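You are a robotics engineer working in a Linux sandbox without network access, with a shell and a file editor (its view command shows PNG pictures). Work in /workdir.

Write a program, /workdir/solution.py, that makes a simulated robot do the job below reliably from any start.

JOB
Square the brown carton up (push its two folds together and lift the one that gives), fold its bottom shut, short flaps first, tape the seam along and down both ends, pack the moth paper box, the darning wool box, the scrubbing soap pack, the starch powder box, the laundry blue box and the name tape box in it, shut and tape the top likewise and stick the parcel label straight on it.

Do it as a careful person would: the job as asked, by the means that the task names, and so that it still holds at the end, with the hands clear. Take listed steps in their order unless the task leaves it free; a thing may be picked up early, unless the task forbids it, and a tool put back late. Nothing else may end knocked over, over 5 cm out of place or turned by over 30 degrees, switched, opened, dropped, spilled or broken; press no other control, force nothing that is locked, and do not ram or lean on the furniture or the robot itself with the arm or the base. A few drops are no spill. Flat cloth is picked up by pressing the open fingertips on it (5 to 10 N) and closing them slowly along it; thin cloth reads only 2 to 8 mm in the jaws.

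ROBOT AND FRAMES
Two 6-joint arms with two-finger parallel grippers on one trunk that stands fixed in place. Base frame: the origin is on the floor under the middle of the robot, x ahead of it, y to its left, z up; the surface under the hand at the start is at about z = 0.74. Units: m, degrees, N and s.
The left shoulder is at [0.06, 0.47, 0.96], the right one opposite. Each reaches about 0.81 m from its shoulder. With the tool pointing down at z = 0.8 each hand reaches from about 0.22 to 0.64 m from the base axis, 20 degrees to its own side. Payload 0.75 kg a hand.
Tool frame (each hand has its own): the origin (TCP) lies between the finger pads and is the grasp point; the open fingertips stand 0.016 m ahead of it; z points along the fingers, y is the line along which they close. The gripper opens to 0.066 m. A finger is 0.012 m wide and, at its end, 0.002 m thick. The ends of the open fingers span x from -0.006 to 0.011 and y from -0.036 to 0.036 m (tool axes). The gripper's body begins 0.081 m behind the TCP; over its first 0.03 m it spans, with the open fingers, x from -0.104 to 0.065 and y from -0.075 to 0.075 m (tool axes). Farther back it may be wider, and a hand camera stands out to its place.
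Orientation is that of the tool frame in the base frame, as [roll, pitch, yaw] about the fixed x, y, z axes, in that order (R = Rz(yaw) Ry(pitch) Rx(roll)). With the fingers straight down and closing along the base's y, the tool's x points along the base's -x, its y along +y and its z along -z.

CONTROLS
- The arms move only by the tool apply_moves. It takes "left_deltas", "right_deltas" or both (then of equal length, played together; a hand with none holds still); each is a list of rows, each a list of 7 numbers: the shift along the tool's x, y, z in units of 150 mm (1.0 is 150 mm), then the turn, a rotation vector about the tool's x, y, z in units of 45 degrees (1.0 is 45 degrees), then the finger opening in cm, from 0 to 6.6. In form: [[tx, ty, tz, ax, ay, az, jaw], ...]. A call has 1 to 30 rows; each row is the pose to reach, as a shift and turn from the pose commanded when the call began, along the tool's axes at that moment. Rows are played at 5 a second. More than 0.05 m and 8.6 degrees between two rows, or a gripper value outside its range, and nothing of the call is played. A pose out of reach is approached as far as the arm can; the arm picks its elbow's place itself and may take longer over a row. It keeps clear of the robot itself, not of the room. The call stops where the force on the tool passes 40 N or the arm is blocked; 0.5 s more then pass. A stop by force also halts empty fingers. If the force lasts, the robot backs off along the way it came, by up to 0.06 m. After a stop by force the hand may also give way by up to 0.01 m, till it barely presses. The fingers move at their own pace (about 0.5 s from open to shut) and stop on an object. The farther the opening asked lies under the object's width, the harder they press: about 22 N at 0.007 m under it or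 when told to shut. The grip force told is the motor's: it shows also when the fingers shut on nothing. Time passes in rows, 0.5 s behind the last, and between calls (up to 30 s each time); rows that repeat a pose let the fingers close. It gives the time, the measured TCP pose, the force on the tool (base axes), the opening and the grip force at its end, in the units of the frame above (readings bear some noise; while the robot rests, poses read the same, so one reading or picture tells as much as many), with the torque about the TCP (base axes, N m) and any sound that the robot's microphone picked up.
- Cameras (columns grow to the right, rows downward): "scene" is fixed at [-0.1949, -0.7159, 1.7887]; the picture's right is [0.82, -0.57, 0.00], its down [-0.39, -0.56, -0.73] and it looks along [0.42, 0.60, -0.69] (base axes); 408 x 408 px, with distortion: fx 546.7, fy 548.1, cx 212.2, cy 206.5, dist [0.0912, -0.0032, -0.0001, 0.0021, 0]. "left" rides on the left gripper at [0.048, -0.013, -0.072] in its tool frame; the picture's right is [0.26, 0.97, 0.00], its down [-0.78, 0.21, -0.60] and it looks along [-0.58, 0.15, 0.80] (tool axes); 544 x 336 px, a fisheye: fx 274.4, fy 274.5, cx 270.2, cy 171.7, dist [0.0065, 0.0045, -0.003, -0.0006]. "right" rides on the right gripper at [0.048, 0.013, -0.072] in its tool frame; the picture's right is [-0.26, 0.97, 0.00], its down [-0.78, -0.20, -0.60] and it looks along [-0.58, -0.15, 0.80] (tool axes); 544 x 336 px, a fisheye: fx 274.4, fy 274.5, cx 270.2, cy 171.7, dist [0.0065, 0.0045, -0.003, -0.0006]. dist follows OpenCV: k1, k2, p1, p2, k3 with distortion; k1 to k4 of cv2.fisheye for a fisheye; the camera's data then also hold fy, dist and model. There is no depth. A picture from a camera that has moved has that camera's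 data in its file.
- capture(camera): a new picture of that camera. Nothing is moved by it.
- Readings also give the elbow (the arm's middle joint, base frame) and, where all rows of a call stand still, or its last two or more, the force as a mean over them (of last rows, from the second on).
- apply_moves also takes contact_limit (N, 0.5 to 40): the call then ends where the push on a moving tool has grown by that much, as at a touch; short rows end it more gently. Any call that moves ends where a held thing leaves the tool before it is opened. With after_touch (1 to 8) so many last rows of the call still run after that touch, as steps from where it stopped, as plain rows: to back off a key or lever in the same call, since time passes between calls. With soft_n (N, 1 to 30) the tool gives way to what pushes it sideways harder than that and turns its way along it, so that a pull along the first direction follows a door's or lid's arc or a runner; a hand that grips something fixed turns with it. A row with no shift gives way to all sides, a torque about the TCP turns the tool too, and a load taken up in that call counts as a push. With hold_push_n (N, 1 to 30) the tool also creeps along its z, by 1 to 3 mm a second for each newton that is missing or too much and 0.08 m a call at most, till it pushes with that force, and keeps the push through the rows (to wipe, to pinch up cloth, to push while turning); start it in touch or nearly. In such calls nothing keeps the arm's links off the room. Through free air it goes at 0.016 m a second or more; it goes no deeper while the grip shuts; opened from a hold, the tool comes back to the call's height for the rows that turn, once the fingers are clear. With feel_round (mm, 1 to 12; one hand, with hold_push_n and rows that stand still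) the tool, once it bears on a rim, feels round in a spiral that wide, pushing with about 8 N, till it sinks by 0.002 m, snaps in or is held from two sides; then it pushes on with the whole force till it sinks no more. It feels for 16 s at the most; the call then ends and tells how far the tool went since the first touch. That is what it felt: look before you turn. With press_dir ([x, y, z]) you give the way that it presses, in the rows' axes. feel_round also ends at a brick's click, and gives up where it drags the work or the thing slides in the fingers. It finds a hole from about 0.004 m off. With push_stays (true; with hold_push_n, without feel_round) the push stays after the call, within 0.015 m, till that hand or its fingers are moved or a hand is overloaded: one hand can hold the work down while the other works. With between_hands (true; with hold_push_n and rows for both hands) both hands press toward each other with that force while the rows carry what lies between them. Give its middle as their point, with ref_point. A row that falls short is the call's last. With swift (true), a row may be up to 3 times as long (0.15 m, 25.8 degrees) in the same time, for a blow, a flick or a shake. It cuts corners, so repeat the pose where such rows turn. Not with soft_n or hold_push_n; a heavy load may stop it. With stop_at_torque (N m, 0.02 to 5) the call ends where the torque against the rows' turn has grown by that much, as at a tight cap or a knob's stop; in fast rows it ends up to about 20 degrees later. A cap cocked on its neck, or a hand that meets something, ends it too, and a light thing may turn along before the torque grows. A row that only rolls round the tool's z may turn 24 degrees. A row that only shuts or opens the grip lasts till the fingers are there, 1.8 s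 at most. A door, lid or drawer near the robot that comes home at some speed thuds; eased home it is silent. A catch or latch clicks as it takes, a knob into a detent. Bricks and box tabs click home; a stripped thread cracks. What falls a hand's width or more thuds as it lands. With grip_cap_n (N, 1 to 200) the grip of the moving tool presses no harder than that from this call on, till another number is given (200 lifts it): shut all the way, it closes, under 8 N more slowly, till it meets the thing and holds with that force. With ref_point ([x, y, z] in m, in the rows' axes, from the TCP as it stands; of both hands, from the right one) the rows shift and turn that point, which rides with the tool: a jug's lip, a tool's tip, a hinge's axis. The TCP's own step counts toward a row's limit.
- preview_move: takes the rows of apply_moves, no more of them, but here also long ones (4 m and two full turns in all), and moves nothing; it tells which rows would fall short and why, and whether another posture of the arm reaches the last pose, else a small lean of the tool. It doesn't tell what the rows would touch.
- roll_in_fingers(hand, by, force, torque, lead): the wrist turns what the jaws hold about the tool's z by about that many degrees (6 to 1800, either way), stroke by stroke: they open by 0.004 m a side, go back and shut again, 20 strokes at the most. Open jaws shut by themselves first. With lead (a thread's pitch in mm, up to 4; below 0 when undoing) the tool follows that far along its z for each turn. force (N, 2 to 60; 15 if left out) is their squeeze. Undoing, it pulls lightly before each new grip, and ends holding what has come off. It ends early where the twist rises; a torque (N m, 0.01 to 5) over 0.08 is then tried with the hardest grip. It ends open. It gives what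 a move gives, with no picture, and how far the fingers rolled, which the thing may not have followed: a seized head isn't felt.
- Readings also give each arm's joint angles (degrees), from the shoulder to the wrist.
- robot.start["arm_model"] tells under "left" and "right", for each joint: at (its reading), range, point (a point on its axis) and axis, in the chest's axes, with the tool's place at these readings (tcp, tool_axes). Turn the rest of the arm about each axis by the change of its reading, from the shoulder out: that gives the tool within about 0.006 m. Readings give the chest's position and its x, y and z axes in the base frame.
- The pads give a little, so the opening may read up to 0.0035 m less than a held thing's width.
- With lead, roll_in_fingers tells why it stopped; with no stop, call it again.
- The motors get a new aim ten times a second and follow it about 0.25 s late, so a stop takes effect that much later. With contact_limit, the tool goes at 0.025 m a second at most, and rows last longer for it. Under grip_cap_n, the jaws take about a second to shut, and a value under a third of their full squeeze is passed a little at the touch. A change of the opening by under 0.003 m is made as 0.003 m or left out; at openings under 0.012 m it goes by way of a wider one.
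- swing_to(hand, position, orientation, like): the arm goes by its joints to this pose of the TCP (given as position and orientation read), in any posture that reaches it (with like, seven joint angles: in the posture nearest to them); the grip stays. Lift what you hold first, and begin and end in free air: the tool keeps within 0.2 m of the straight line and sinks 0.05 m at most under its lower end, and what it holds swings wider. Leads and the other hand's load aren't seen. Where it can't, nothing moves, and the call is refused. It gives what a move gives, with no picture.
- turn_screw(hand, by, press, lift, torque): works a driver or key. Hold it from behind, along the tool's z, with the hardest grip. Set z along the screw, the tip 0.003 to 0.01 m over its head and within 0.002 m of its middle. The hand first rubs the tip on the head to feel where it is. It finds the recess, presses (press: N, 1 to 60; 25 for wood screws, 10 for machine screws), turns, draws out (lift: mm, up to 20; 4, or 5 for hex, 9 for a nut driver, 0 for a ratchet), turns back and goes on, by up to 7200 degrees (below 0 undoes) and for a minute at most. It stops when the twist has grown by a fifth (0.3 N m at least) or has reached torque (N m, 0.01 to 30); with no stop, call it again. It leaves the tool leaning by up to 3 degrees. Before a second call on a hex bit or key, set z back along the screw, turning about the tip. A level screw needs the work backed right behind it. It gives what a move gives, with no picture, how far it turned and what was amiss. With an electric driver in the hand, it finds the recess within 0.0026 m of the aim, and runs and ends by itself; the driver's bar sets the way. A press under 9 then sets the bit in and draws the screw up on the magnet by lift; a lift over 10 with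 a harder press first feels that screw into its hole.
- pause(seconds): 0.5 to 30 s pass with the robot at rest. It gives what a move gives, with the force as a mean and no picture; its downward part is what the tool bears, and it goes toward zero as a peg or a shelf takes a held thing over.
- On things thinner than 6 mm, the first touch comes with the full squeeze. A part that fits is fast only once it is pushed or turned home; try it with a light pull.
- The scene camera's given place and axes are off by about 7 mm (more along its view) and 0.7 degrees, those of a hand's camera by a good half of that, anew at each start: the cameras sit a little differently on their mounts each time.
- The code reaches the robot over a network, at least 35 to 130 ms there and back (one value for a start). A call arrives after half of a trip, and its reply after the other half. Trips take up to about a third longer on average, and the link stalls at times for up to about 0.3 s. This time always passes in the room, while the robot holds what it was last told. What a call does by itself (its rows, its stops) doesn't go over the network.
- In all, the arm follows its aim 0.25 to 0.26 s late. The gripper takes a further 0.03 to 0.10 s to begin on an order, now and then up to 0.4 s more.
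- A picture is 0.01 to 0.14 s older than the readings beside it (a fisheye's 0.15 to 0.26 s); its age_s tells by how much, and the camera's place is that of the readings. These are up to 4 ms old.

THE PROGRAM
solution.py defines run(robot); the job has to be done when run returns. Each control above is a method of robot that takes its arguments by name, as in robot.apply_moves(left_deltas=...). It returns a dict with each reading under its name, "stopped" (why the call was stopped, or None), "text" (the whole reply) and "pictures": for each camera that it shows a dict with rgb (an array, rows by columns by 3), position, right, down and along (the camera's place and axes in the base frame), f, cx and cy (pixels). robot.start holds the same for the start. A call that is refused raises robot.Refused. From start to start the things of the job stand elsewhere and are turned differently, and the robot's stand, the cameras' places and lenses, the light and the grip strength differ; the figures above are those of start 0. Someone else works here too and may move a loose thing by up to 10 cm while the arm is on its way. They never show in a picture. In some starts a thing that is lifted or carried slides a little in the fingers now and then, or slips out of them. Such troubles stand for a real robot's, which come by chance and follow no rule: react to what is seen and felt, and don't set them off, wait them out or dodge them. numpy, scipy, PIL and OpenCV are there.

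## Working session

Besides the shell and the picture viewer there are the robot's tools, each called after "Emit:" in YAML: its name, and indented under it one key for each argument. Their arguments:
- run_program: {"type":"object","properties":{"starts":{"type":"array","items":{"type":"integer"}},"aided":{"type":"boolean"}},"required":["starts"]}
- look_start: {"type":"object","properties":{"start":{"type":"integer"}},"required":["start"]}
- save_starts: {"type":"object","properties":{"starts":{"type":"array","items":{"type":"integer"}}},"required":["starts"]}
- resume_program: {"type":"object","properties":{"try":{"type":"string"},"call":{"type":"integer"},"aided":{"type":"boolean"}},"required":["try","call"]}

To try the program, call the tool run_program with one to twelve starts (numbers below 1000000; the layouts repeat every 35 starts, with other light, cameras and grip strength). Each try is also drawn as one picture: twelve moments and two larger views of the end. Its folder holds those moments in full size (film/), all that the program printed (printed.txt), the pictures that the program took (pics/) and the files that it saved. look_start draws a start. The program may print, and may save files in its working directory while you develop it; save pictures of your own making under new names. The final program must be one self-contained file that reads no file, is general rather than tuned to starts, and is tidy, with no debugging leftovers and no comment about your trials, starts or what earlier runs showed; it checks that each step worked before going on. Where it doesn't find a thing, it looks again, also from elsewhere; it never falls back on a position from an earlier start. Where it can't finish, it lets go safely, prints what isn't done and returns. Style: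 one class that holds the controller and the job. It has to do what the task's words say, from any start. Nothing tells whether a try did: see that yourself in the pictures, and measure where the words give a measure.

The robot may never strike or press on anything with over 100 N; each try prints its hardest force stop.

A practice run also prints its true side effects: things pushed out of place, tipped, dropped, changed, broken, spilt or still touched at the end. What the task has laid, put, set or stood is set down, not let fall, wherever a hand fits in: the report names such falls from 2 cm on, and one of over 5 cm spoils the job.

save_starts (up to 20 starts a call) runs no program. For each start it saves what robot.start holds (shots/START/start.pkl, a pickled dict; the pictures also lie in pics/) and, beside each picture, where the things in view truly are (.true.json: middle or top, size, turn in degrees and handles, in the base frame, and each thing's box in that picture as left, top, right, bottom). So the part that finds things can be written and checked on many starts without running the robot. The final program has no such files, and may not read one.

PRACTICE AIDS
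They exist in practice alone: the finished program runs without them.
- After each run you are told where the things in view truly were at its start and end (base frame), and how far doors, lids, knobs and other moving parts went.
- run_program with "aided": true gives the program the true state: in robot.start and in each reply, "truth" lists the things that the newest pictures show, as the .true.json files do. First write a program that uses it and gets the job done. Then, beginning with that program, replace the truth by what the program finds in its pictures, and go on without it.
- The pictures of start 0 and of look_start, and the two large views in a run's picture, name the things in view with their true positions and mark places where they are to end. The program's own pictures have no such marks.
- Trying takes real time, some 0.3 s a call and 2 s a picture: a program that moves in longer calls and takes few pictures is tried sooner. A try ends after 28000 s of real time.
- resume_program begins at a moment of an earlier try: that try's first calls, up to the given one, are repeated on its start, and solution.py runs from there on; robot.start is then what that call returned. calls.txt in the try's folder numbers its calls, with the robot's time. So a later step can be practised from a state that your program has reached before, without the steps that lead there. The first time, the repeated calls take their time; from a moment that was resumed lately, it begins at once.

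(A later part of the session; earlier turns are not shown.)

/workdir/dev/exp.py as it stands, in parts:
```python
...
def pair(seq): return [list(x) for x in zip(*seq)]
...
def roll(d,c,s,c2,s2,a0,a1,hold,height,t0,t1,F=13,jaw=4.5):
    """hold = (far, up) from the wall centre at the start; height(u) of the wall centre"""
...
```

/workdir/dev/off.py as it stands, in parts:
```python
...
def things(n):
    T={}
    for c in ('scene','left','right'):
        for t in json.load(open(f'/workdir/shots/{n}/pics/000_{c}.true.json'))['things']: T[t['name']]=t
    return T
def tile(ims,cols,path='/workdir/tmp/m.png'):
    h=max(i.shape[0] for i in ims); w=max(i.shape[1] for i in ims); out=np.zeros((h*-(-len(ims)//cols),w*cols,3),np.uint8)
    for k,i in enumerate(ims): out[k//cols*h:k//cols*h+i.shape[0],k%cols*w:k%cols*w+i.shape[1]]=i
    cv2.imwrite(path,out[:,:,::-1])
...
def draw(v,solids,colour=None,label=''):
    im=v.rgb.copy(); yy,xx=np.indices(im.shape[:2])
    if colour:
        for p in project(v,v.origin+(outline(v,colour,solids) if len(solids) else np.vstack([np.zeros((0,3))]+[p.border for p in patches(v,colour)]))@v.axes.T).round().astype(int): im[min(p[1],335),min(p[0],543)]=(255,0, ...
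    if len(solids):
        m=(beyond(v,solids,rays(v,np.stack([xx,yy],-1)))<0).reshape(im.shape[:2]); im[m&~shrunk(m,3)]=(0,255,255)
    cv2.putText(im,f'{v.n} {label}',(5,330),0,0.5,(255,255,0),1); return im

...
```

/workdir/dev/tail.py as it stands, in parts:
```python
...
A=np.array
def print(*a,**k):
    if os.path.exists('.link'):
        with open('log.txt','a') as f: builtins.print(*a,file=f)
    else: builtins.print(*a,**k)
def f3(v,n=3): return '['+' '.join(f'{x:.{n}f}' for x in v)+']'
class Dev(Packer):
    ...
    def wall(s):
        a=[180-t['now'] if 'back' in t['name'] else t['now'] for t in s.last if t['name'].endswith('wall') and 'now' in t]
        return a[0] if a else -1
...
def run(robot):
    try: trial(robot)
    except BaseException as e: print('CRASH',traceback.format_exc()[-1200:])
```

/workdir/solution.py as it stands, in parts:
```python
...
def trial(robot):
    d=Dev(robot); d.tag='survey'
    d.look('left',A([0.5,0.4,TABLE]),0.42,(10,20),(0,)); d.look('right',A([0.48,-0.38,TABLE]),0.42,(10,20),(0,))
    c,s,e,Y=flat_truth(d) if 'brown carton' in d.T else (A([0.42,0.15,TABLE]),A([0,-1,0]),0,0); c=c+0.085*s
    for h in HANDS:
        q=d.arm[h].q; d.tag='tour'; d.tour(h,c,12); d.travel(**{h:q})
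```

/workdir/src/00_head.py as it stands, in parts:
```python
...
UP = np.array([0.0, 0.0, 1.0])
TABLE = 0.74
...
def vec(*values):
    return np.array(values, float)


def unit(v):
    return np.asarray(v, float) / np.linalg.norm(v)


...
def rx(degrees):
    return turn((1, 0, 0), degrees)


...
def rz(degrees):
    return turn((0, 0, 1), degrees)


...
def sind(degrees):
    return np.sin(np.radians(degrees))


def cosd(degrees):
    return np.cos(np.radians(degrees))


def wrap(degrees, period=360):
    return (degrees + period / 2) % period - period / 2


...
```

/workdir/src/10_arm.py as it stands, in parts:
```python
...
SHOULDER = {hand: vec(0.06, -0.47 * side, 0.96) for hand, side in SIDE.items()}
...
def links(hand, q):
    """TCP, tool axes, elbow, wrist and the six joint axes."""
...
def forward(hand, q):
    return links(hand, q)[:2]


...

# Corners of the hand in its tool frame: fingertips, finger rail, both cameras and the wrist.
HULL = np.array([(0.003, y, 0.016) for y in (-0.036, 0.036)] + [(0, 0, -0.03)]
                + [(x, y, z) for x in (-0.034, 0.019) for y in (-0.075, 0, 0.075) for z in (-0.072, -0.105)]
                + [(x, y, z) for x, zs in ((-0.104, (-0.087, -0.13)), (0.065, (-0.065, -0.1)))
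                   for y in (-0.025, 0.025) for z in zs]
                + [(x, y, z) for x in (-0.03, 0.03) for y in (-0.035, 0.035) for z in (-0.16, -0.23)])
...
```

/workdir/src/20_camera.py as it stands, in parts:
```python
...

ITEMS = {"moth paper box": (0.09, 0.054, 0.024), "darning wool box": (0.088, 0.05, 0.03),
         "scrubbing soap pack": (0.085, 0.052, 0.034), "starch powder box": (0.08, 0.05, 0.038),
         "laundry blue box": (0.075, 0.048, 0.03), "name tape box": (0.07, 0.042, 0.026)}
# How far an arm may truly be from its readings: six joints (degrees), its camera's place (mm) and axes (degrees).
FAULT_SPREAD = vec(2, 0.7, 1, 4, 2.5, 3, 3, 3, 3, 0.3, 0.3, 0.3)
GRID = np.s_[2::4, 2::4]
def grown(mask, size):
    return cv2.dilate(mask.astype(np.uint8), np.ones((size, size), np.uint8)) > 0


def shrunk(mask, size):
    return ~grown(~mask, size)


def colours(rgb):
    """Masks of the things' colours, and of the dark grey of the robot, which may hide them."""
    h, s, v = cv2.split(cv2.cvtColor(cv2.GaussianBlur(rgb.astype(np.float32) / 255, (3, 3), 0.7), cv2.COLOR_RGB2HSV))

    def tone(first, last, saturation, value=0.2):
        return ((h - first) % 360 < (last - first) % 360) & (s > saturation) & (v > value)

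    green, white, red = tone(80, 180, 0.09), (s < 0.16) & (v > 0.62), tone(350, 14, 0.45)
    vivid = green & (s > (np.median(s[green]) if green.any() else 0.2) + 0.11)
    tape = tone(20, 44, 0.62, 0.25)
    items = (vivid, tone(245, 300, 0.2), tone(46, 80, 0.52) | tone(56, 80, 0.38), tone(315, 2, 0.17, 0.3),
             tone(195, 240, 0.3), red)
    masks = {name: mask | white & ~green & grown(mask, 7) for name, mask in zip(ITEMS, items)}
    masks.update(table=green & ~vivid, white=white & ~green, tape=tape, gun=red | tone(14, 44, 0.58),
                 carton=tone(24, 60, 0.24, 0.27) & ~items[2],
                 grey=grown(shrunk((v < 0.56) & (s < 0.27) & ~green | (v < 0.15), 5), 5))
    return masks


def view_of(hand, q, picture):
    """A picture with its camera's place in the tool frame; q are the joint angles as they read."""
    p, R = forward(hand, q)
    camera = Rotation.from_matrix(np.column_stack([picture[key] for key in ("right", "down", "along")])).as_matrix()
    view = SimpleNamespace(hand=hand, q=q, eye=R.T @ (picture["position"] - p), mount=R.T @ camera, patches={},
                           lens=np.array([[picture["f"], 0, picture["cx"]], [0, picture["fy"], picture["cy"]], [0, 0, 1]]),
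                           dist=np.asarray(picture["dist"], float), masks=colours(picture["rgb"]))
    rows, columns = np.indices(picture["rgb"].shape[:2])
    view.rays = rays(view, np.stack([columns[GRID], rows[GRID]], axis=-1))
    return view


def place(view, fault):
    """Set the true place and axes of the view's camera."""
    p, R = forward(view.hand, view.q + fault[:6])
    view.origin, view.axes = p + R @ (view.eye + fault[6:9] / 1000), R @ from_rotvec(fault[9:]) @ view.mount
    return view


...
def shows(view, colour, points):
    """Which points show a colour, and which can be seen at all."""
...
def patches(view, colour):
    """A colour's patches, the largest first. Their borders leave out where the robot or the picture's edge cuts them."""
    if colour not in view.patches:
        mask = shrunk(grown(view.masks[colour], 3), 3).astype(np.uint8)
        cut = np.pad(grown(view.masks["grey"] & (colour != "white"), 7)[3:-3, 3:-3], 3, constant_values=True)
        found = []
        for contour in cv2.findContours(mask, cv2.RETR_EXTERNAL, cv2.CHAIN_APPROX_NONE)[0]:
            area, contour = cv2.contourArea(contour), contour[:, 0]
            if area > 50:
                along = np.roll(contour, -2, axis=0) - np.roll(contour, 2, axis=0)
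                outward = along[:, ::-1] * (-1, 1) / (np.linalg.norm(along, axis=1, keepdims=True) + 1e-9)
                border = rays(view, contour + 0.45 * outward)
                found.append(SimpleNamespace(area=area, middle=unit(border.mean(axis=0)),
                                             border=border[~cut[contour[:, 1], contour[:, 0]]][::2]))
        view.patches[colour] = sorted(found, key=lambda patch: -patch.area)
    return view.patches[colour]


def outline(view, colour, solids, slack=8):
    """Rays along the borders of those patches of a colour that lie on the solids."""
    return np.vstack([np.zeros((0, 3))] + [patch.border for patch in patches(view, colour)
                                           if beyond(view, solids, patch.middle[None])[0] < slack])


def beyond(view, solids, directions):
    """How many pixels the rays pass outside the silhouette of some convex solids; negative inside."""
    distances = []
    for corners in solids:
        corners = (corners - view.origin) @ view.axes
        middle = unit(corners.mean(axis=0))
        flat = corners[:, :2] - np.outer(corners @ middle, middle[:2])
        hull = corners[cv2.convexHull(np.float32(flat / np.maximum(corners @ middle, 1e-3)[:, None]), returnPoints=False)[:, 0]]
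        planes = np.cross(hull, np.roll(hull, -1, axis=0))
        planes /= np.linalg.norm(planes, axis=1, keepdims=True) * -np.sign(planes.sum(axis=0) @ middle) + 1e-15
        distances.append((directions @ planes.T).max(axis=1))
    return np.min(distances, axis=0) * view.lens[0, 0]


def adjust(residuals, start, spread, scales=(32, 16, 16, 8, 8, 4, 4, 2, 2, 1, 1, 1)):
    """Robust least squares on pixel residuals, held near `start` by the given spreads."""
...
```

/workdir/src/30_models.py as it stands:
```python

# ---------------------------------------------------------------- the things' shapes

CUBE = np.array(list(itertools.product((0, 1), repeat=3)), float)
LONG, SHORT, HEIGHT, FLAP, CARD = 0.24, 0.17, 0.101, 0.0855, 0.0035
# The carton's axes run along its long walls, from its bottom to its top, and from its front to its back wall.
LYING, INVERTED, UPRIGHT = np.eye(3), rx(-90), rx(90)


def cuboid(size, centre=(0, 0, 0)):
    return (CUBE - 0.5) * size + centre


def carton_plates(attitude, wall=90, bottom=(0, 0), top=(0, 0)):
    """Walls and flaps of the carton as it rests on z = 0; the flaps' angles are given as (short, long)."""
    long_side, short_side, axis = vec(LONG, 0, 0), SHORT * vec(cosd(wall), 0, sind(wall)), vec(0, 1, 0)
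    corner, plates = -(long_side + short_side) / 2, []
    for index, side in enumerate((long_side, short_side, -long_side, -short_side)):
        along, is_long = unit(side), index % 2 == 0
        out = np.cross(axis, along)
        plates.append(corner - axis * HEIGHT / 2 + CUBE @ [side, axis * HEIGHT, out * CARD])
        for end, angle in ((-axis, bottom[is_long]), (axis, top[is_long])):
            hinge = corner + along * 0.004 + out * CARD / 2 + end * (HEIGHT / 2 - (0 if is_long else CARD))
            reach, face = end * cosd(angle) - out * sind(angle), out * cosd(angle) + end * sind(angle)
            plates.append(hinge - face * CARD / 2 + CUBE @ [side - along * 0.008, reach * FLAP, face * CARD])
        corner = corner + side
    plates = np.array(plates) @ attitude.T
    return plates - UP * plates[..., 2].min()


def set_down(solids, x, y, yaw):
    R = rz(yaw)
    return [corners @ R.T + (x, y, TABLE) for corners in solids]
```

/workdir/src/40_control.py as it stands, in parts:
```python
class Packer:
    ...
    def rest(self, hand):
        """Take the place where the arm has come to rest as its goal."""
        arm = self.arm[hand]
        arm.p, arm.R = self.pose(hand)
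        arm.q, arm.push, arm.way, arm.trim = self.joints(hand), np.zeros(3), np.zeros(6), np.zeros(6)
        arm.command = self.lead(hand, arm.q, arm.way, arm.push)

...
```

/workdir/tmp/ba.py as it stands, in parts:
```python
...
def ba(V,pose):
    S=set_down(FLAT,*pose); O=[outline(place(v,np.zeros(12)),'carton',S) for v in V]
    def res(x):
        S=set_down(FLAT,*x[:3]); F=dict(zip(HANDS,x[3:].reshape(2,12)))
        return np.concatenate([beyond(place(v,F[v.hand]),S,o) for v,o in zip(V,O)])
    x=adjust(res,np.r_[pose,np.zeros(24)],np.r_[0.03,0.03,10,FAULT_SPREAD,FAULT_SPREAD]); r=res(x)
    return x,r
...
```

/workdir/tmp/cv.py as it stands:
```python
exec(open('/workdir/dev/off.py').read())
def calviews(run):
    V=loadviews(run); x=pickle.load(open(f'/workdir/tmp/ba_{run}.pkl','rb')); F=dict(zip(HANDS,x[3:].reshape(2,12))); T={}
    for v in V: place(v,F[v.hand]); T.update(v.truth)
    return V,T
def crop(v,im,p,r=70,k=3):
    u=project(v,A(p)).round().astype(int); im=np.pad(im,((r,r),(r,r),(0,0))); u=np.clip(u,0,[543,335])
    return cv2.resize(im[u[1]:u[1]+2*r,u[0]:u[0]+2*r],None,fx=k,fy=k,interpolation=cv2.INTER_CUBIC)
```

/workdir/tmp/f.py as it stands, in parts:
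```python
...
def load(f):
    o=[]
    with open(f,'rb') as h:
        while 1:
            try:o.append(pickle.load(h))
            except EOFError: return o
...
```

```bash
cd /workdir
python3 - <<'E'
exec(open('dev/off.py').read())
# self collision distance at the refused posture
def seg(P,a,b):
    t=np.clip((P-a)@(b-a)/((b-a)@(b-a)),0,1); return np.linalg.norm(P-a-t[:,None]*(b-a),axis=1).min()
f=open('runs/061_start19/data.pkl','rb'); D=[]
while True:
    try: D.append(pickle.load(f))
    except EOFError: break
def sc(h,q):
    p,R,el,wr,_=links(h,q); P=p+HULL@R.T; return seg(P,SHOULDER[h]-0.15*UP,SHOULDER[h]),seg(P,SHOULDER[h],el),P[:,2].min()
print(sc('left',D[-1]['qm']),f3(D[-1]['q'],0),f3(forward('left',D[-1]['qm'])[0]))
out=[]
for r in sorted(glob.glob('runs/0[456]*/data.pkl')):
    f=open(r,'rb')
    while True:
        try: d=pickle.load(f)
        except EOFError: break
        if 'qm' in d and not d['st']: out.append((*sc(d['h'],d['qm'])[:2],r[5:8]))
print(sorted(out)[:4],sorted(out,key=lambda o:o[1])[:4])
L={}
for n in range(35):
    T=things(n); L[n]=T
    miss=[k for k in list(ITEMS)+['brown carton','red tape gun','parcel label'] if k not in T]
    if miss: print(n,miss)
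E
```

```text
(np.float64(0.09812145923771996), np.float64(0.09428067234163999), np.float64(0.8824975879669859)) [50 -28 164 -95 15 -79] [0.267 0.306 0.902]
[(np.float64(0.11499080094005186), np.float64(0.11291571022792367), '061'), (np.float64(0.11530342219043001), np.float64(0.11321284752458095), '061'), (np.float64(0.11685226306466977), np.float64(0.1128323583189199), '061'), (np.float64(0.1174300641279373), np.float64(0.11317361012653089), '061')] [(np.float64(0.11685226306466977), np.float64(0.1128323583189199), '061'), (np.float64(0.11499080094005186), np.float64(0.11291571022792367), '061'), (np.float64(0.1174300641279373), np.float64(0.11317361012653089), '061'), (np.float64(0.11530342219043001), np.float64(0.11321284752458095), '061')]
0 ['brown carton', 'red tape gun']
1 ['brown carton', 'red tape gun']
2 ['red tape gun']
3 ['red tape gun']
4 ['red tape gun']
5 ['red tape gun']
7 ['red tape gun']
8 ['red tape gun']
9 ['red tape gun']
10 ['red tape gun']
11 ['red tape gun']
12 ['brown carton', 'red tape gun']
13 ['red tape gun']
14 ['red tape gun']
16 ['red tape gun']
17 ['red tape gun']
18 ['red tape gun']
19 ['red tape gun']
20 ['red tape gun']
21 ['red tape gun']
22 ['red tape gun']
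23 ['red tape gun']
25 ['red tape gun']
26 ['red tape gun']
27 ['red tape gun']
28 ['red tape gun']
29 ['red tape gun']
30 ['red tape gun']
31 ['red tape gun']
33 ['brown carton', 'red tape gun']
34 ['red tape gun']
```

```bash
cd /workdir && python3 - <<'E'
s=open('src/10_arm.py').read()
a=s.index('# Corners of the hand')
s=s[:a]+'''# Points of the hand in its tool frame: the tip of the shut fingers, one finger's outside, and the rest.
TIP, TIP_EDGE = vec(0.0025, 0, 0.016), vec(-0.003, 0, 0.016)
FINGER = np.array([(x, y, z) for xs, y, z in (((-0.003, 0.008), 0.002, 0.016), ((-0.013, 0.015), 0.015, -0.015),
                                              ((-0.022, 0.025), 0.024, -0.04)) for x in xs])
PALM = np.array([(x, y, z) for x in (-0.034, 0.019) for y in (-0.075, 0, 0.075) for z in (-0.072, -0.105)]
                + [(x, y, z) for x, zs in ((-0.104, (-0.087, -0.13)), (0.065, (-0.065, -0.1)))
                   for y in (-0.025, 0.025) for z in zs]
                + [(x, y, z) for x in (-0.03, 0.03) for y in (-0.035, 0.035) for z in (-0.16, -0.23)])
NOTHING = np.zeros((0, 3))
READY = vec(0, -25, 110)
JOINT_SWEEP = vec(1, 1, 1, 0.5, 0.5, 0.25)


def body(hand, q, jaw, held=NOTHING):
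    """Points on the underside of the forearm (the first six), on the hand and on what it holds."""
    p, R, elbow, wrist, _ = links(hand, q)
    finger = FINGER + (0, jaw / 200, 0)
    return np.vstack([elbow + np.arange(6)[:, None] * (wrist - elbow) / 5 - 0.035 * UP,
                      p + np.vstack([finger, finger * (1, -1, 1), PALM, held]) @ R.T])


def sweep(change):
    """A measure of how far a change of the joints moves the hand."""
    return np.abs(change * JOINT_SWEEP).max(axis=-1)


class Block(namedtuple("Block", "centre yaw size top")):
    """An upright block that stands for a thing or for a place."""

    def distances(self, points):
        cos, sin = cosd(self.yaw), sind(self.yaw)
        flat = np.abs((points[:, :2] - self.centre[:2]) @ ((cos, -sin), (sin, cos))) - np.divide(self.size, 2)
        outside = np.column_stack([flat, points[:, 2] - self.top])
        return np.linalg.norm(np.maximum(outside, 0), axis=1) + np.minimum(outside.max(axis=1), 0)

    def footprint(self):
        along, across = np.meshgrid(*(np.linspace(-size / 2, size / 2, 2 + int(size / 0.025)) for size in self.size))
        return np.column_stack([along.ravel(), across.ravel(), 0 * along.ravel()]) @ rz(self.yaw).T + (*self.centre[:2], 0)

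    def gap(self, other):
        return other.distances(self.footprint()).min()
'''
open('src/10_arm.py','w').write(s)

s=open('src/20_camera.py').read()
s=s.replace('''ITEMS = {"moth paper box": (0.09, 0.054, 0.024), "darning wool box": (0.088, 0.05, 0.03),
         "scrubbing soap pack": (0.085, 0.052, 0.034), "starch powder box": (0.08, 0.05, 0.038),
         "laundry blue box": (0.075, 0.048, 0.03), "name tape box": (0.07, 0.042, 0.026)}
''','')
a=s.index('    items = (vivid'); b=s.index('def view_of')
s=s[:a]+'''    printed = {"green": vivid, "purple": tone(245, 300, 0.2), "yellow": tone(46, 80, 0.52) | tone(56, 80, 0.38),
               "pink": tone(315, 2, 0.17, 0.3) & ~red, "blue": tone(195, 240, 0.3), "red": red}
    masks = {name: mask | white & ~green & grown(mask, 7) for name, mask in printed.items()}
    masks.update(table=green & ~vivid, white=white & ~green, tape=tone(20, 44, 0.62, 0.25),
                 carton=tone(24, 60, 0.24, 0.27) & ~printed["yellow"],
                 grey=grown(shrunk((v < 0.56) & (s < 0.27) & ~green | (v < 0.15), 5), 5))
    return masks


'''+s[b:]
s=s.replace("    tape = tone(20, 44, 0.62, 0.25)\n","")
s=s.replace('''                found.append(SimpleNamespace(area=area, middle=unit(border.mean(axis=0)),
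''','''                filled = cv2.drawContours(np.zeros_like(mask), [contour], 0, 1, cv2.FILLED)[GRID].ravel() > 0
                found.append(SimpleNamespace(area=area, middle=unit(border.mean(axis=0)), cells=filled,
''')
a=s.index('def outline('); b=s.index('def beyond(')
s=s[:a]+'''def patches_on(view, colour, solids, slack=8):
    """The border and the grid cells of those patches of a colour that lie on the solids."""
    found = patches(view, colour)
    middles = np.reshape([patch.middle for patch in found], (-1, 3))
    found = list(itertools.compress(found, beyond(view, solids, middles) < slack))
    return (np.vstack([NOTHING] + [patch.border for patch in found]),
            np.any([np.zeros(len(view.rays), bool)] + [patch.cells for patch in found], axis=0))


'''+s[b:]
s+='''

def agreement(views, colour, solids):
    """From 0 to 1: how well the solids fill a colour's patches and follow their borders."""
    shared = either = close = count = 0
    for view in views:
        border, cells = patches_on(view, colour, solids)
        distances = beyond(view, solids, view.rays)
        inside = (distances < -1) & ~view.masks["grey"][GRID].ravel()
        shared += (inside & cells).sum()
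        either += (inside | cells & (distances > 1)).sum()
        close += (np.abs(beyond(view, solids, border)) < 2.5).sum()
        count += len(border)
    return shared / (either + 2) * np.sqrt(close / (count + 3))


def fit(views, colour, shape, starts, spread):
    """The best agreement and the values for which `shape` gives it, tried from several starts."""
    best = 0.0, None
    for x in starts:
        for scales in ((16, 8, 8, 4), (4, 2, 2, 1, 1)):
            borders = [patches_on(view, colour, shape(x))[0] for view in views]

            def residuals(values):
                solids = shape(values)
                return np.concatenate([beyond(view, solids, border) for view, border in zip(views, borders)])

            x = adjust(residuals, x, spread, scales)
        best = max(best, (agreement(views, colour, shape(x)), x), key=lambda pair: pair[0])
        if best[0] > 0.85:
            break
    return best


def spots(views, colour, height, count=3):
    """Where on the table the largest patches of a colour lie, taken at some height above it."""
    found = []
    for view in views:
        for patch in patches(view, colour):
            ray = view.axes @ patch.middle
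            reach = (TABLE + height - view.origin[2]) / min(ray[2], -1e-3)
            x, y, _ = view.origin + reach * ray
            if 0.2 < x < 0.8 and abs(y) < 0.85:
                found.append((patch.area * reach ** 2, x, y))
    return [(x, y) for _, x, y in sorted(found, reverse=True)[:count]]


MAP = np.stack(np.meshgrid(np.arange(0.1, 0.95, 0.005), np.arange(-0.9, 0.9, 0.005), [TABLE], indexing="ij"), -1)[:, :, 0]


def chart(views, colour):
    """For each cell of the table's plane, the share of the views that see a colour there."""
    hits, seen = np.sum([shows(view, colour, MAP) for view in views], axis=0)
    return hits / np.maximum(seen, 1)


def largest(mask):
    """The points of the map in its largest connected patch."""
    _, labels, stats, _ = cv2.connectedComponentsWithStats(mask.astype(np.uint8))
    return MAP[labels == 1 + stats[1:, cv2.CC_STAT_AREA].argmax()] if mask.any() else NOTHING
'''
open('src/20_camera.py','w').write(s)

open('src/30_models.py','w').write('''

# ---------------------------------------------------------------- the things' shapes

ITEMS = {"moth paper box": ("green", (0.09, 0.054, 0.024)), "darning wool box": ("purple", (0.088, 0.05, 0.03)),
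         "scrubbing soap pack": ("yellow", (0.085, 0.052, 0.034)), "starch powder box": ("pink", (0.08, 0.05, 0.038)),
         "laundry blue box": ("blue", (0.075, 0.048, 0.03)), "name tape box": ("red", (0.07, 0.042, 0.026))}
GUN, LABEL = "tape gun", "parcel label"
CUBE = np.array(list(itertools.product((0, 1), repeat=3)), float)
LONG, SHORT, HEIGHT, FLAP, CARD = 0.24, 0.17, 0.101, 0.0855, 0.0035
LABEL_SIZE, FEEDER_TOP = (0.114, 0.076), 0.075
# The carton's axes run along its long walls, from its bottom to its top, and from its front to its back wall.
# Its attitude is its turn about the first of them, starting from how it lies at first.
LYING, INVERTED, UPRIGHT = 0, -90, 90
BOTTOM, TOP = 0, 1
LONG_FLAPS, SHORT_FLAPS = np.s_[0::2], np.s_[1::2]


def cuboid(size, centre=(0, 0, 0)):
    return (CUBE - 0.5) * size + centre


def carton_plates(attitude, wall, flaps):
    """Walls and flaps of the carton about its middle; flaps holds four angles for each end."""
    long_side, short_side, axis = vec(LONG, 0, 0), SHORT * vec(cosd(wall), 0, sind(wall)), vec(0, 1, 0)
    corner, plates = -(long_side + short_side) / 2, []
    for index, side in enumerate((long_side, short_side, -long_side, -short_side)):
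        along = unit(side)
        out = vec(along[2], 0, -along[0])
        plates.append(corner - axis * HEIGHT / 2 + CUBE @ [side, axis * HEIGHT, out * CARD])
        for end, angle in zip((-axis, axis), flaps[:, index]):
            hinge = corner + along * 0.004 + out * CARD / 2 + end * (HEIGHT / 2 - CARD * (index % 2))
            reach, face = end * cosd(angle) - out * sind(angle), out * cosd(angle) + end * sind(angle)
            plates.append(hinge - face * CARD / 2 + CUBE @ [side - along * 0.008, reach * FLAP, face * CARD])
        corner = corner + side
    return np.array(plates) @ rx(attitude).T


def resting(solids):
    return solids - UP * solids[..., 2].min()


def set_down(solids, x, y, yaw):
    R = rz(yaw)
    return [corners @ R.T + (x, y, TABLE) for corners in solids]


# The red parts of the gun as it lies on its side, nose along x: its handle and the hub of its roll.
GUN_SHAPE = [cuboid((0.1275, 0.02, 0.03), (-0.0897, -0.0176, 0.028)),
             np.array([(0.034 + 0.0357 * cosd(a), 0.009 + 0.0357 * sind(a), 0.053) for a in range(0, 360, 15)])]
GUN_SIZE = (0.307, 0.125, 0.058)
LABEL_SHAPE = [cuboid((*LABEL_SIZE, 0.0005), (0, 0, FEEDER_TOP))]


def forms(name):
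    """A thing's colour, and its solids and size for each way in which it may rest."""
    if name == GUN:
        return "red", [(GUN_SHAPE, GUN_SIZE)]
    if name == LABEL:
        return "white", [(LABEL_SHAPE, (*LABEL_SIZE, FEEDER_TOP))]
    colour, (length, width, height) = ITEMS[name]
    return colour, [([resting(cuboid(size))], size) for size in ((length, width, height), (length, height, width))]


def recognise(views, name, expected=None):
    """The block of a thing that the views show, or None."""
    colour, options = forms(name)
    best = 0.6, None
    for solids, size in options:
        starts = [vec(x, y, yaw) for x, y in spots(views, colour, 0.7 * size[2])
                  for yaw in range(0, 360 if name == GUN else 180, 45)]
        if expected:
            starts.insert(0, vec(*expected.centre[:2], expected.yaw))
        score, x = fit(views, colour, lambda x: set_down(solids, *x), starts, vec(0.03, 0.03, 30))
        if score > best[0]:
            best = score, Block(vec(*x[:2], TABLE), wrap(x[2], 360 if name == GUN else 180), size[:2], TABLE + size[2])
        if score > 0.85:
            break
    return best[1]
''')
E
sed -i "s/outline(v,colour,solids)/patches_on(v,colour,solids)[0]/" dev/off.py
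mv dev/exp.py dev/exp_old.py; echo > dev/exp.py
python3 - <<'E'
exec(open('/workdir/tmp/cv.py').read())
import time
for run in ('060_start5','061_start34','061_start12'):
    V,T=calviews(run); print(run)
    for n in list(ITEMS)+[GUN,LABEL]:
        t=T['red tape gun' if n==GUN else n]; o=[]; t0=time.time()
        for v in V:
            vis=shows(v,'table',A(t['centre'])+cuboid((.06,.06,0)))[1].all()
            if not vis: continue
            b=recognise([v],n)
            o.append('-' if b is None else '%.0f/%.0f%s'%(np.linalg.norm((b.centre-t['centre'])[:2])*1000,wrap(b.yaw-t['yaw']-90*(n==LABEL),180),'S'*(n in ITEMS and b.size[1]<.04)))
        print(' ',n[:7],'%.1fs'%((time.time()-t0)/max(len(o),1)),*o)
E
```

```text
060_start5
  moth pa 0.0s 6/1 6/-2
  darning 0.0s 6/4 6/4 4/3 11/0 3/6
  scrubbi 0.0s 6/0 7/1 7/1 - - -
  starch  0.0s 7/-3 9/-1 8/-4 6/1 7/-1 6/1 7/-3 - 7/-4 4/2 5/1 4/1 5/1
  laundry 0.0s 8/-2 5/4 3/2 11/2
  name ta 0.0s - 7/1 6/-4 6/5 5/4 5/11 8/-1 5/6 599/38 8/-5
  tape gu 0.1s 4/-1 - 56/-77 5/1 - 65/-46 61/-67 7/1 5/1
  parcel  0.0s 4/-0 - - - 4/-7
061_start34
  moth pa 0.0s - 11/1 13/-0 12/-0 11/3 11/8 12/-3 -
  darning 0.0s - 8/-9 8/-7 7/-1 8/-5 7/-5 10/-4 7/-4
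  scrubbi 0.0s - - - -
  starch  0.0s 9/-1 13/-4 12/-3 17/-24 25/-30 -
  laundry 0.0s 7/0 8/1 13/-7 6/0
  name ta 0.1s 360/56 389/88 9/2 9/1 9/4 470/39 9/4 9/16 7/-2 378/-47 7/-3
  tape gu 0.1s 60/37 3/1 5/2 42/76 - 6/2 5/1 5/0 4/1
  parcel  0.0s 9/-1 11/-32 8/-3 9/2
061_start12
  moth pa 0.0s - 4/-1 - 4/-2 - - - 1/3 -
  darning 0.0s - 7/1 -
  scrubbi 0.0s - - - - - - -
  starch  0.0s 9/-8 8/-6 5/-9 6/-6
  laundry 0.0s 1/0 7/1 6/0 4/-0 3/0 2/-8 3/-5 1/3 3/2
  name ta 0.1s - 881/-18 6/7 15/11
  tape gu 0.1s 4/-0 67/-60 5/1 - 7/1 6/-0 5/1 5/-0 6/0 9/2 54/-85 9/0 77/-18 7/0 7/-0
  parcel  0.0s 5/1 4/-0 7/-21 4/1 5/-19 - -
```

```bash
cd /workdir && python3 - <<'E'
exec(open('/workdir/tmp/cv.py').read())
ims=[]
for run in ('060_start5','061_start34','061_start12'):
    V,T=calviews(run)
    for n in ITEMS:
        t=T[n]; c=A(t['centre']); col,size=ITEMS[n]
        vs=[v for v in V if shows(v,'table',c+cuboid((.07,.07,0)))[1].all()]; v=min(vs,key=lambda v:np.linalg.norm(v.origin-c))
        S=[resting(cuboid(size))]; sc,x=fit([v],col,lambda x:set_down(S,*x),[A([*c[:2],t['yaw']])],vec(.03,.03,30))
        im=crop(v,draw(v,set_down(S,*x),col),c,44,3); cv2.putText(im,'%.2f'%sc,(5,20),0,0.6,(0,0,0),2); ims.append(im)
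tile(ims,6)
E
```

```text
(no output)
```

View /workdir/tmp/m.png

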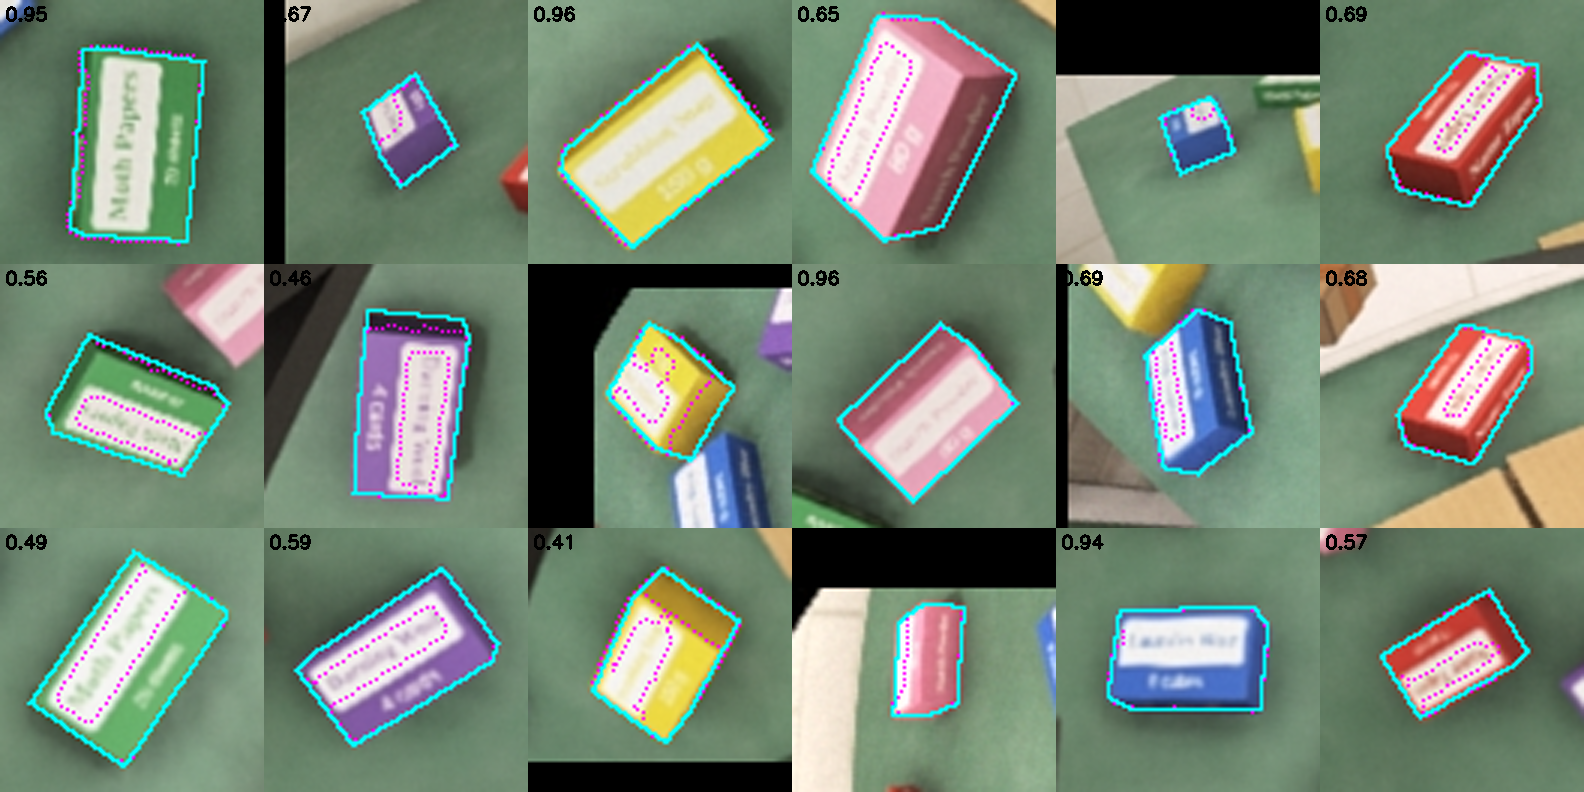

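```bash
cd /workdir && python3 - <<'E'
s=open('src/20_camera.py').read()
a=s.index('    printed = {'); b=s.index('def view_of')
s=s[:a]+'''    printed = {"green": vivid, "purple": tone(245, 300, 0.2), "blue": tone(195, 240, 0.3), "red": red,
               "yellow": tone(42, 80, 0.65) | tone(47, 80, 0.52) | tone(56, 80, 0.38), "pink": tone(315, 2, 0.17, 0.3) & ~red}
    pale, dark = (s < 0.3) & (v > 0.62) & ~green, v < 0.2
    masks = {name: hulls(mask | pale & grown(mask, 5) | dark & grown(shrunk(mask, 3), 11)) for name, mask in printed.items()}
    masks.update(table=green & ~vivid, white=white & ~green, tape=tone(20, 42, 0.62, 0.25),
                 carton=tone(24, 60, 0.24, 0.27) & ~masks["yellow"],
                 grey=grown(shrunk((v < 0.56) & (s < 0.27) & ~green | (v < 0.15), 5), 5))
    return masks


'''+s[b:]
s=s.replace('''def colours(rgb):''','''def hulls(mask):
    """The mask with each of its patches filled out to its convex hull."""
    filled = np.zeros(mask.shape, np.uint8)
    for contour in cv2.findContours(mask.astype(np.uint8), cv2.RETR_EXTERNAL, cv2.CHAIN_APPROX_SIMPLE)[0]:
        hull = cv2.convexHull(contour)
        cv2.fillPoly(filled, [hull if cv2.contourArea(hull) < 3 * cv2.contourArea(contour) else contour], 1)
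    return filled > 0


def colours(rgb):''')
open('src/20_camera.py','w').write(s)
E
cat > tmp/it.py <<'E'
exec(open('/workdir/tmp/cv.py').read())
ims=[]
for run in ('060_start5','061_start34','061_start12'):
    V,T=calviews(run)
    for n in ITEMS:
        t=T[n]; c=A(t['centre']); col,size=ITEMS[n]
        vs=[v for v in V if shows(v,'table',c+cuboid((.07,.07,0)))[1].all()]; v=min(vs,key=lambda v:np.linalg.norm(v.origin-c))
        S=[resting(cuboid(size))]; F=lambda v:fit([v],col,lambda x:set_down(S,*x),[A([*c[:2],t['yaw']])],vec(.03,.03,30))
        R=[F(v) for v in vs]; print(n[:5],*['%.2f'%r[0] for r in R],'sd',f3(np.std([r[1] for r in R],0)*[1000,1000,1],1))
        i=np.argmin([r[0] for r in R]); v=vs[i]; sc,x=R[i]
        im=crop(v,draw(v,set_down(S,*x),col),c,36,3); cv2.putText(im,'%.2f'%sc,(5,20),0,0.6,(0,0,0),2); ims.append(im)
tile(ims,6)
E
python3 tmp/it.py
```

```text
moth  0.97 0.75 sd [1.1 0.1 0.3]
darni 0.75 0.73 0.77 0.74 0.86 0.74 sd [2.8 5.1 6.0]
scrub 0.90 0.94 0.82 0.81 0.96 0.93 sd [0.3 1.2 1.7]
starc 0.69 0.97 0.81 0.94 0.96 0.94 0.77 0.82 0.90 0.94 0.95 sd [1.0 1.5 0.9]
laund 0.88 0.88 0.82 sd [0.5 4.0 0.7]
name  0.91 0.96 0.92 0.94 0.94 0.93 0.92 0.92 0.91 sd [1.3 1.8 1.6]
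moth  0.90 0.92 0.88 0.84 0.74 0.76 0.55 sd [1.4 2.4 1.3]
darni 0.96 0.81 0.93 0.85 0.81 0.76 0.80 sd [0.9 1.5 1.1]
scrub 0.65 0.75 0.58 0.94 sd [2.6 4.9 2.4]
starc 0.96 0.87 0.89 0.83 0.79 0.66 sd [3.7 9.3 1.2]
laund 0.85 0.85 0.91 0.95 sd [1.3 2.2 0.8]
name  0.87 0.95 0.94 0.67 0.93 0.95 0.94 0.93 0.93 0.61 0.94 sd [1.2 0.7 1.3]
moth  0.97 0.74 0.75 0.71 0.95 0.24 0.87 0.93 0.72 sd [1.6 1.4 3.4]
darni 0.96 0.83 0.90 0.90 sd [0.9 2.0 1.5]
scrub 0.96 0.90 0.95 0.86 0.82 sd [0.7 1.2 1.5]
starc 0.91 0.91 0.90 0.91 sd [1.0 1.4 1.6]
laund 0.96 0.91 0.92 0.96 0.92 0.94 0.90 0.91 sd [0.9 1.7 0.8]
name  0.94 0.75 0.74 0.84 sd [0.9 2.1 2.8]
```

View /workdir/tmp/m.png

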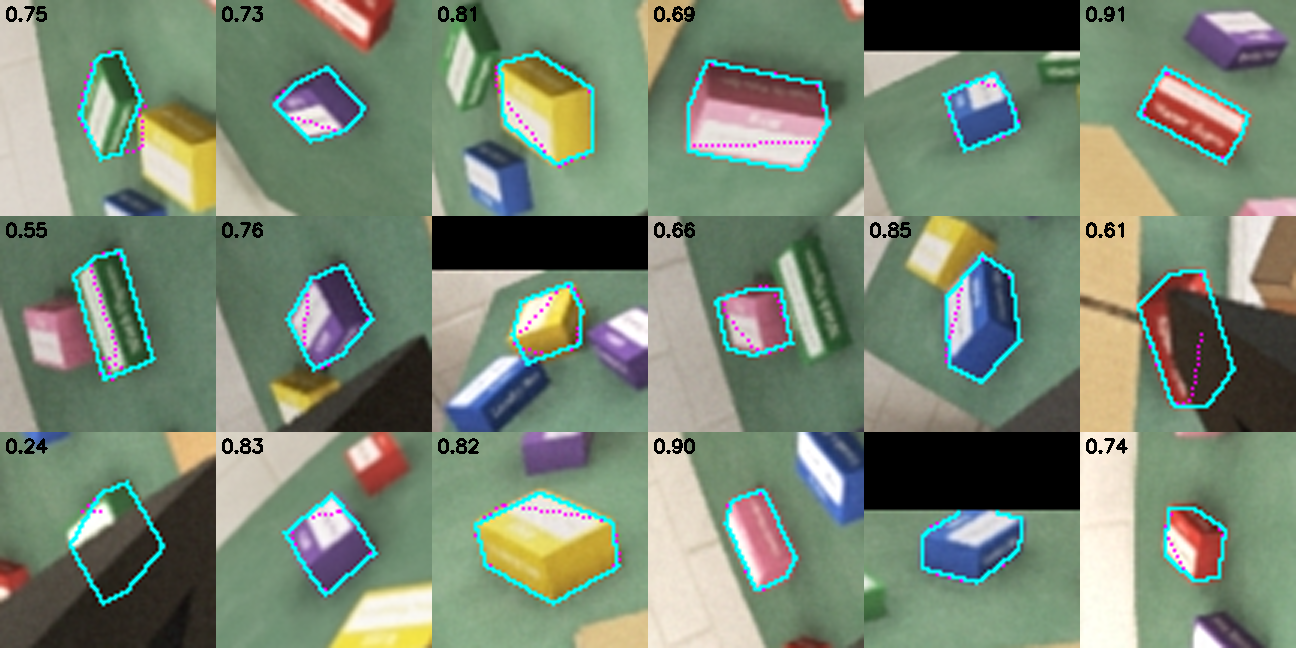

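```bash
cd /workdir && python3 - <<'E'
s=open('src/20_camera.py').read()
a=s.index('    pale, dark = ('); b=s.index('def view_of')
s=s[:a]+'''    _, panels, stats, _ = cv2.connectedComponentsWithStats(np.uint8(white | (s < 0.3) & (v > 0.7) & ~green), connectivity=4)
    masks = {"table": green & ~vivid, "white": white & ~green, "tape": tone(20, 42, 0.62, 0.25),
             "grey": grown(shrunk((v < 0.56) & ((s < 0.27) | (s * v < 0.09)) & ~green | (v < 0.15), 5), 5)}
    for name, mask in printed.items():
        core = shrunk(mask, 3)
        touching = np.bincount(panels[grown(core, 7)], minlength=len(stats))
        own = touching > 1.5 * np.sqrt(stats[:, cv2.CC_STAT_AREA])
        masks[name] = hulls(mask | (panels > 0) & own[panels] | (v < 0.2) & grown(core, 11))
    masks["carton"] = tone(24, 60, 0.24, 0.27) & ~masks["yellow"]
    return masks


'''+s[b:]
s=s.replace("own = touching > 1.5 *","own = touching > 1.2 *")
open('src/20_camera.py','w').write(s)
E
python3 tmp/it.py | awk '{printf "%s; ", $0} NR%3==0{print ""}' | sed 's/0\././g'
```

```text
moth  .97 .82 sd [1.1 .1 .8]; darni .89 .88 .93 .91 .88 .84 sd [2.8 4.4 2.3]; scrub .90 .94 .92 .93 .96 .93 sd [.3 1.3 1.7]; 
starc .95 .97 .96 .94 .96 .94 .95 .95 .96 .94 .95 sd [1.0 1.6 1.0]; laund .88 .88 .88 sd [1.1 3.8 .3]; name  .94 .96 .92 .94 .94 .93 .92 .92 .91 sd [1.1 1.3 1.7]; 
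moth  .96 .92 .92 .93 .92 .92 .90 sd [1.6 2.7 1.8]; darni .95 .94 .96 .93 .93 .91 .91 sd [.9 1.8 .8]; scrub .68 .74 .83 .94 sd [2.4 3.6 2.3]; 
starc .96 .87 .89 .83 .79 .80 sd [3.9 8.5 1.4]; laund .92 .93 .90 .95 sd [1.0 1.5 1.2]; name  .93 .95 .94 .93 .95 .94 .94 .94 .94 sd [1.5 .6 1.3]; 
moth  .97 .96 .94 .94 .95 .94 .93 .93 sd [1.0 1.6 1.2]; darni .96 .90 .91 .90 sd [1.6 3.5 1.3]; scrub .96 .91 .95 .93 .76 sd [.5 1.8 1.7]; 
starc .91 .93 .90 .91 sd [.9 2.2 1.7]; laund .96 .91 .92 .96 .92 .94 .90 .91 sd [1.0 1.7 .9]; name  .94 .83 .88 .83 sd [.6 1.5 2.8]; 
```

View /workdir/tmp/m.png

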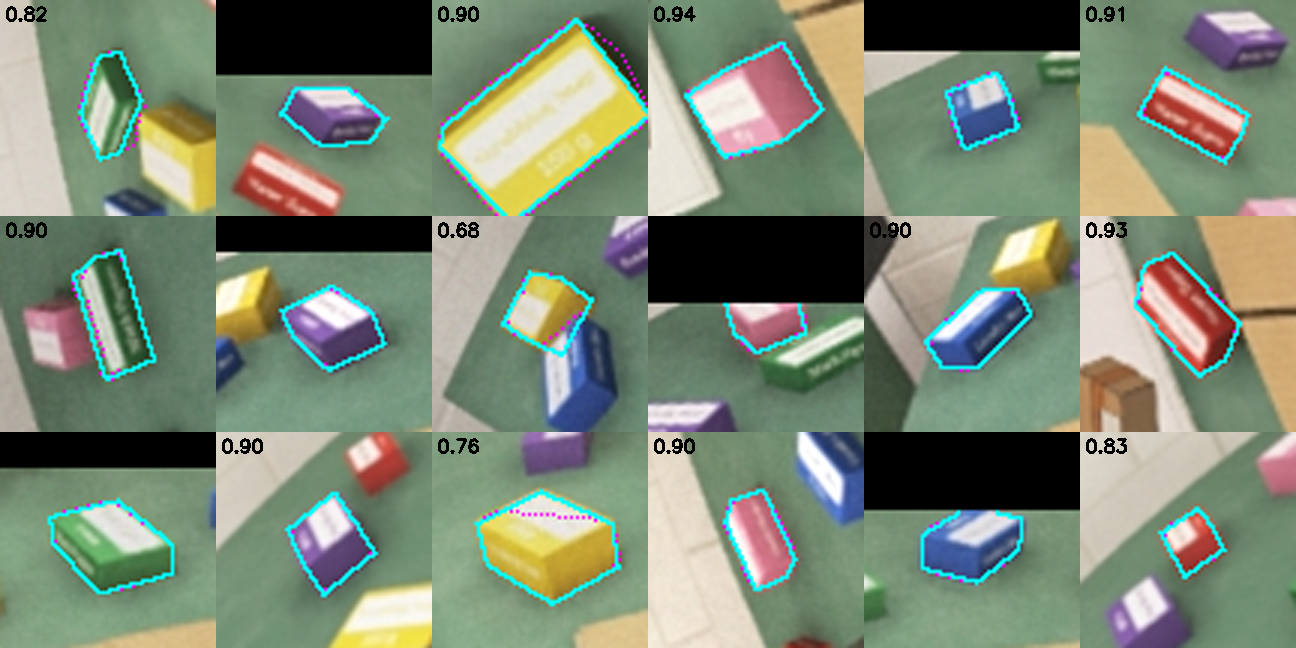

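```bash
cd /workdir && for r in 050 051; do sed -n '/^def run/,$p' runs/${r}_start5/solution.py; cut -c1-150 runs/${r}_start5/log.txt | grep -v '^   T' | tail -14; done; grep -h lean runs/041_start5/log.txt
```

```text
def run(robot):
    d=Dev(robot,'048_start5/half'); L=A([0.446,-0.499,0.815]); u=rz(19)[:,0]; v=np.cross(UP,u); g=20
    z=u*cosd(g)-UP*sind(g); R=axes(z,UP); P=L-0.057*u+0.012*u
    a=lambda back,up=0,jaw=2.4:aim(P-back*u+up*UP,R,TIP,jaw)
    print(postures('right',*a(0.03)[:2]))
    d.travel(right=[a(0.04,0.1),a(0.04),a(0)]); d.go('right',a(0.03)); d.settle('right'); d.snap('before',['right']); d.show('','right')
    d.go('right',a(0),step=0.006); d.settle('right'); d.snap('at',['right']); d.grip('right',0,6); d.snap('grip',['right']); d.show('grip','right'); print(lab(d))
    d.go('right',a(0.03,0.01,0),step=0.005); d.snap('pull',['right']); d.show('pull','right');print(lab(d))
    d.go('right',a(0.03,0.08,0),step=0.01); d.snap('up',['right','scene']); d.show('up','right');print(lab(d)); d.save('label')
[array([-44.50557419,  30.70297235, 155.20731756, 118.26633693,
        72.72034421, -95.53840248]), array([-44.50557419,  30.70297235, 155.20731756, -61.73366307,
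       -72.72034421,  84.46159752])]
184  R p[0.362 -0.531 0.821] e[0 -0 1] r[-0 -0 0] F[1 1 2] w23.8 q[118 73 -96]
190 grip R p[0.391 -0.520 0.824] e[1 1 3] r[-0 -1 -0] F[1 -1 2] w0.0 q[125 72 -92]
[([0.446, -0.499, 0.821], -71.0, 0, [0.815, 0.827])]
192 pull R p[0.361 -0.528 0.830] e[-1 2 -0] r[-0 -0 0] F[1 -1 -3] w0.0 q[118 72 -93]
[([0.416, -0.506, 0.825], -70.0, 8, [0.815, 0.834])]
195 up R p[0.360 -0.528 0.899] e[-1 2 -2] r[0 0 0] F[1 -0 -3] w0.0 q[109 63 -72]
[([0.408, -0.507, 0.873], -70.0, 34, [0.844, 0.902])]
CHECKPOINT label call 195
def run(robot):
    d=Dev(robot,'050_start5/label'); c=A([0.412,0.004,0.929]); s=rz(-88)[:,0]; t=-s; n=np.cross(UP,s)
    F=c+0.0*s-0.035*n
    def a(ang,g=22,up=0,jaw=0,back=0): return aim(F-(0.102*cosd(ang)+back)*t+UP*(0.102*sind(ang)+up),axes(t*cosd(g)-UP*sind(g),UP),TIP,jaw)
    d.travel(left=Aim(c+0.13*t+0.08*UP-0.035*n,axes(s*0.7-UP*0.7,-n),0),right=[a(36,up=0.06),a(36),a(3)]); d.settle('right')
    def see(tag): d.snap(tag,['left']); print(tag,lab(d),f3(d.point('right',TIP)))
    see('high'); d.go('right',a(36,up=0.005),step=0.01); see('touch'); d.go('right',[a(x) for x in (30,20,10,4)],step=0.006); d.settle('right'); see('laid'); d.snap('laid',['right'])
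    R=axes(s*0.5-UP*0.86,-n); p=lambda x,up,f=0:aim(F+x*s+UP*up,R,TIP,0,-UP*f)
    d.go('left',p(0.02,0.03)); d.go('left',[p(0.02,0),p(0.02,0,5)],step=0.006); d.go('left',p(0.07,0,5),step=0.008); see('pressed'); d.save('pressed')
    d.go('right',[a(4,jaw=0.8)]*3); d.go('right',a(4,jaw=0.8,back=0.03),step=0.005); see('free'); d.snap('free',['right'])
    d.go('left',p(0.07,0.06)); d.go('right',a(4,jaw=0.8,back=0.1,up=0.04)); see('off'); d.snap('off',['scene'])
high [([0.376, -0.047, 1.026], 4.0, 36, [0.995, 1.057])] [0.380 -0.080 1.049]
touch [([0.378, -0.047, 0.971], 4.0, 36, [0.941, 1.002])] [0.381 -0.080 0.994]
laid [([0.378, -0.058, 0.937], 3.0, 1, [0.929, 0.945])] [0.381 -0.100 0.936]
pressed [([0.38, -0.06, 0.936], 3.0, 0, [0.929, 0.943])] [0.384 -0.101 0.935]
CHECKPOINT pressed call 209
free [([0.38, -0.061, 0.93], 3.0, 0, [0.929, 0.931])] [0.381 -0.131 0.933]
off [([0.38, -0.061, 0.93], 3.0, 0, [0.929, 0.931])] [0.384 -0.200 0.973]
```

```bash
cd /workdir && python3 - <<'E'
exec(open('/workdir/tmp/cv.py').read())
V,T=calviews('061_start12'); ims=[]
for i in (4,21):
    v=V[i]; ims.append(crop(v,v.rgb,[0.72,0.02,0.82],85,3))
tile(ims,2)
import collections
print(collections.Counter(k for n in range(40) for k in things(n) if not k.startswith('brown') and k not in ITEMS))
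E
```

```text
Counter({'parcel label': 40, 'red tape gun': 6})
```

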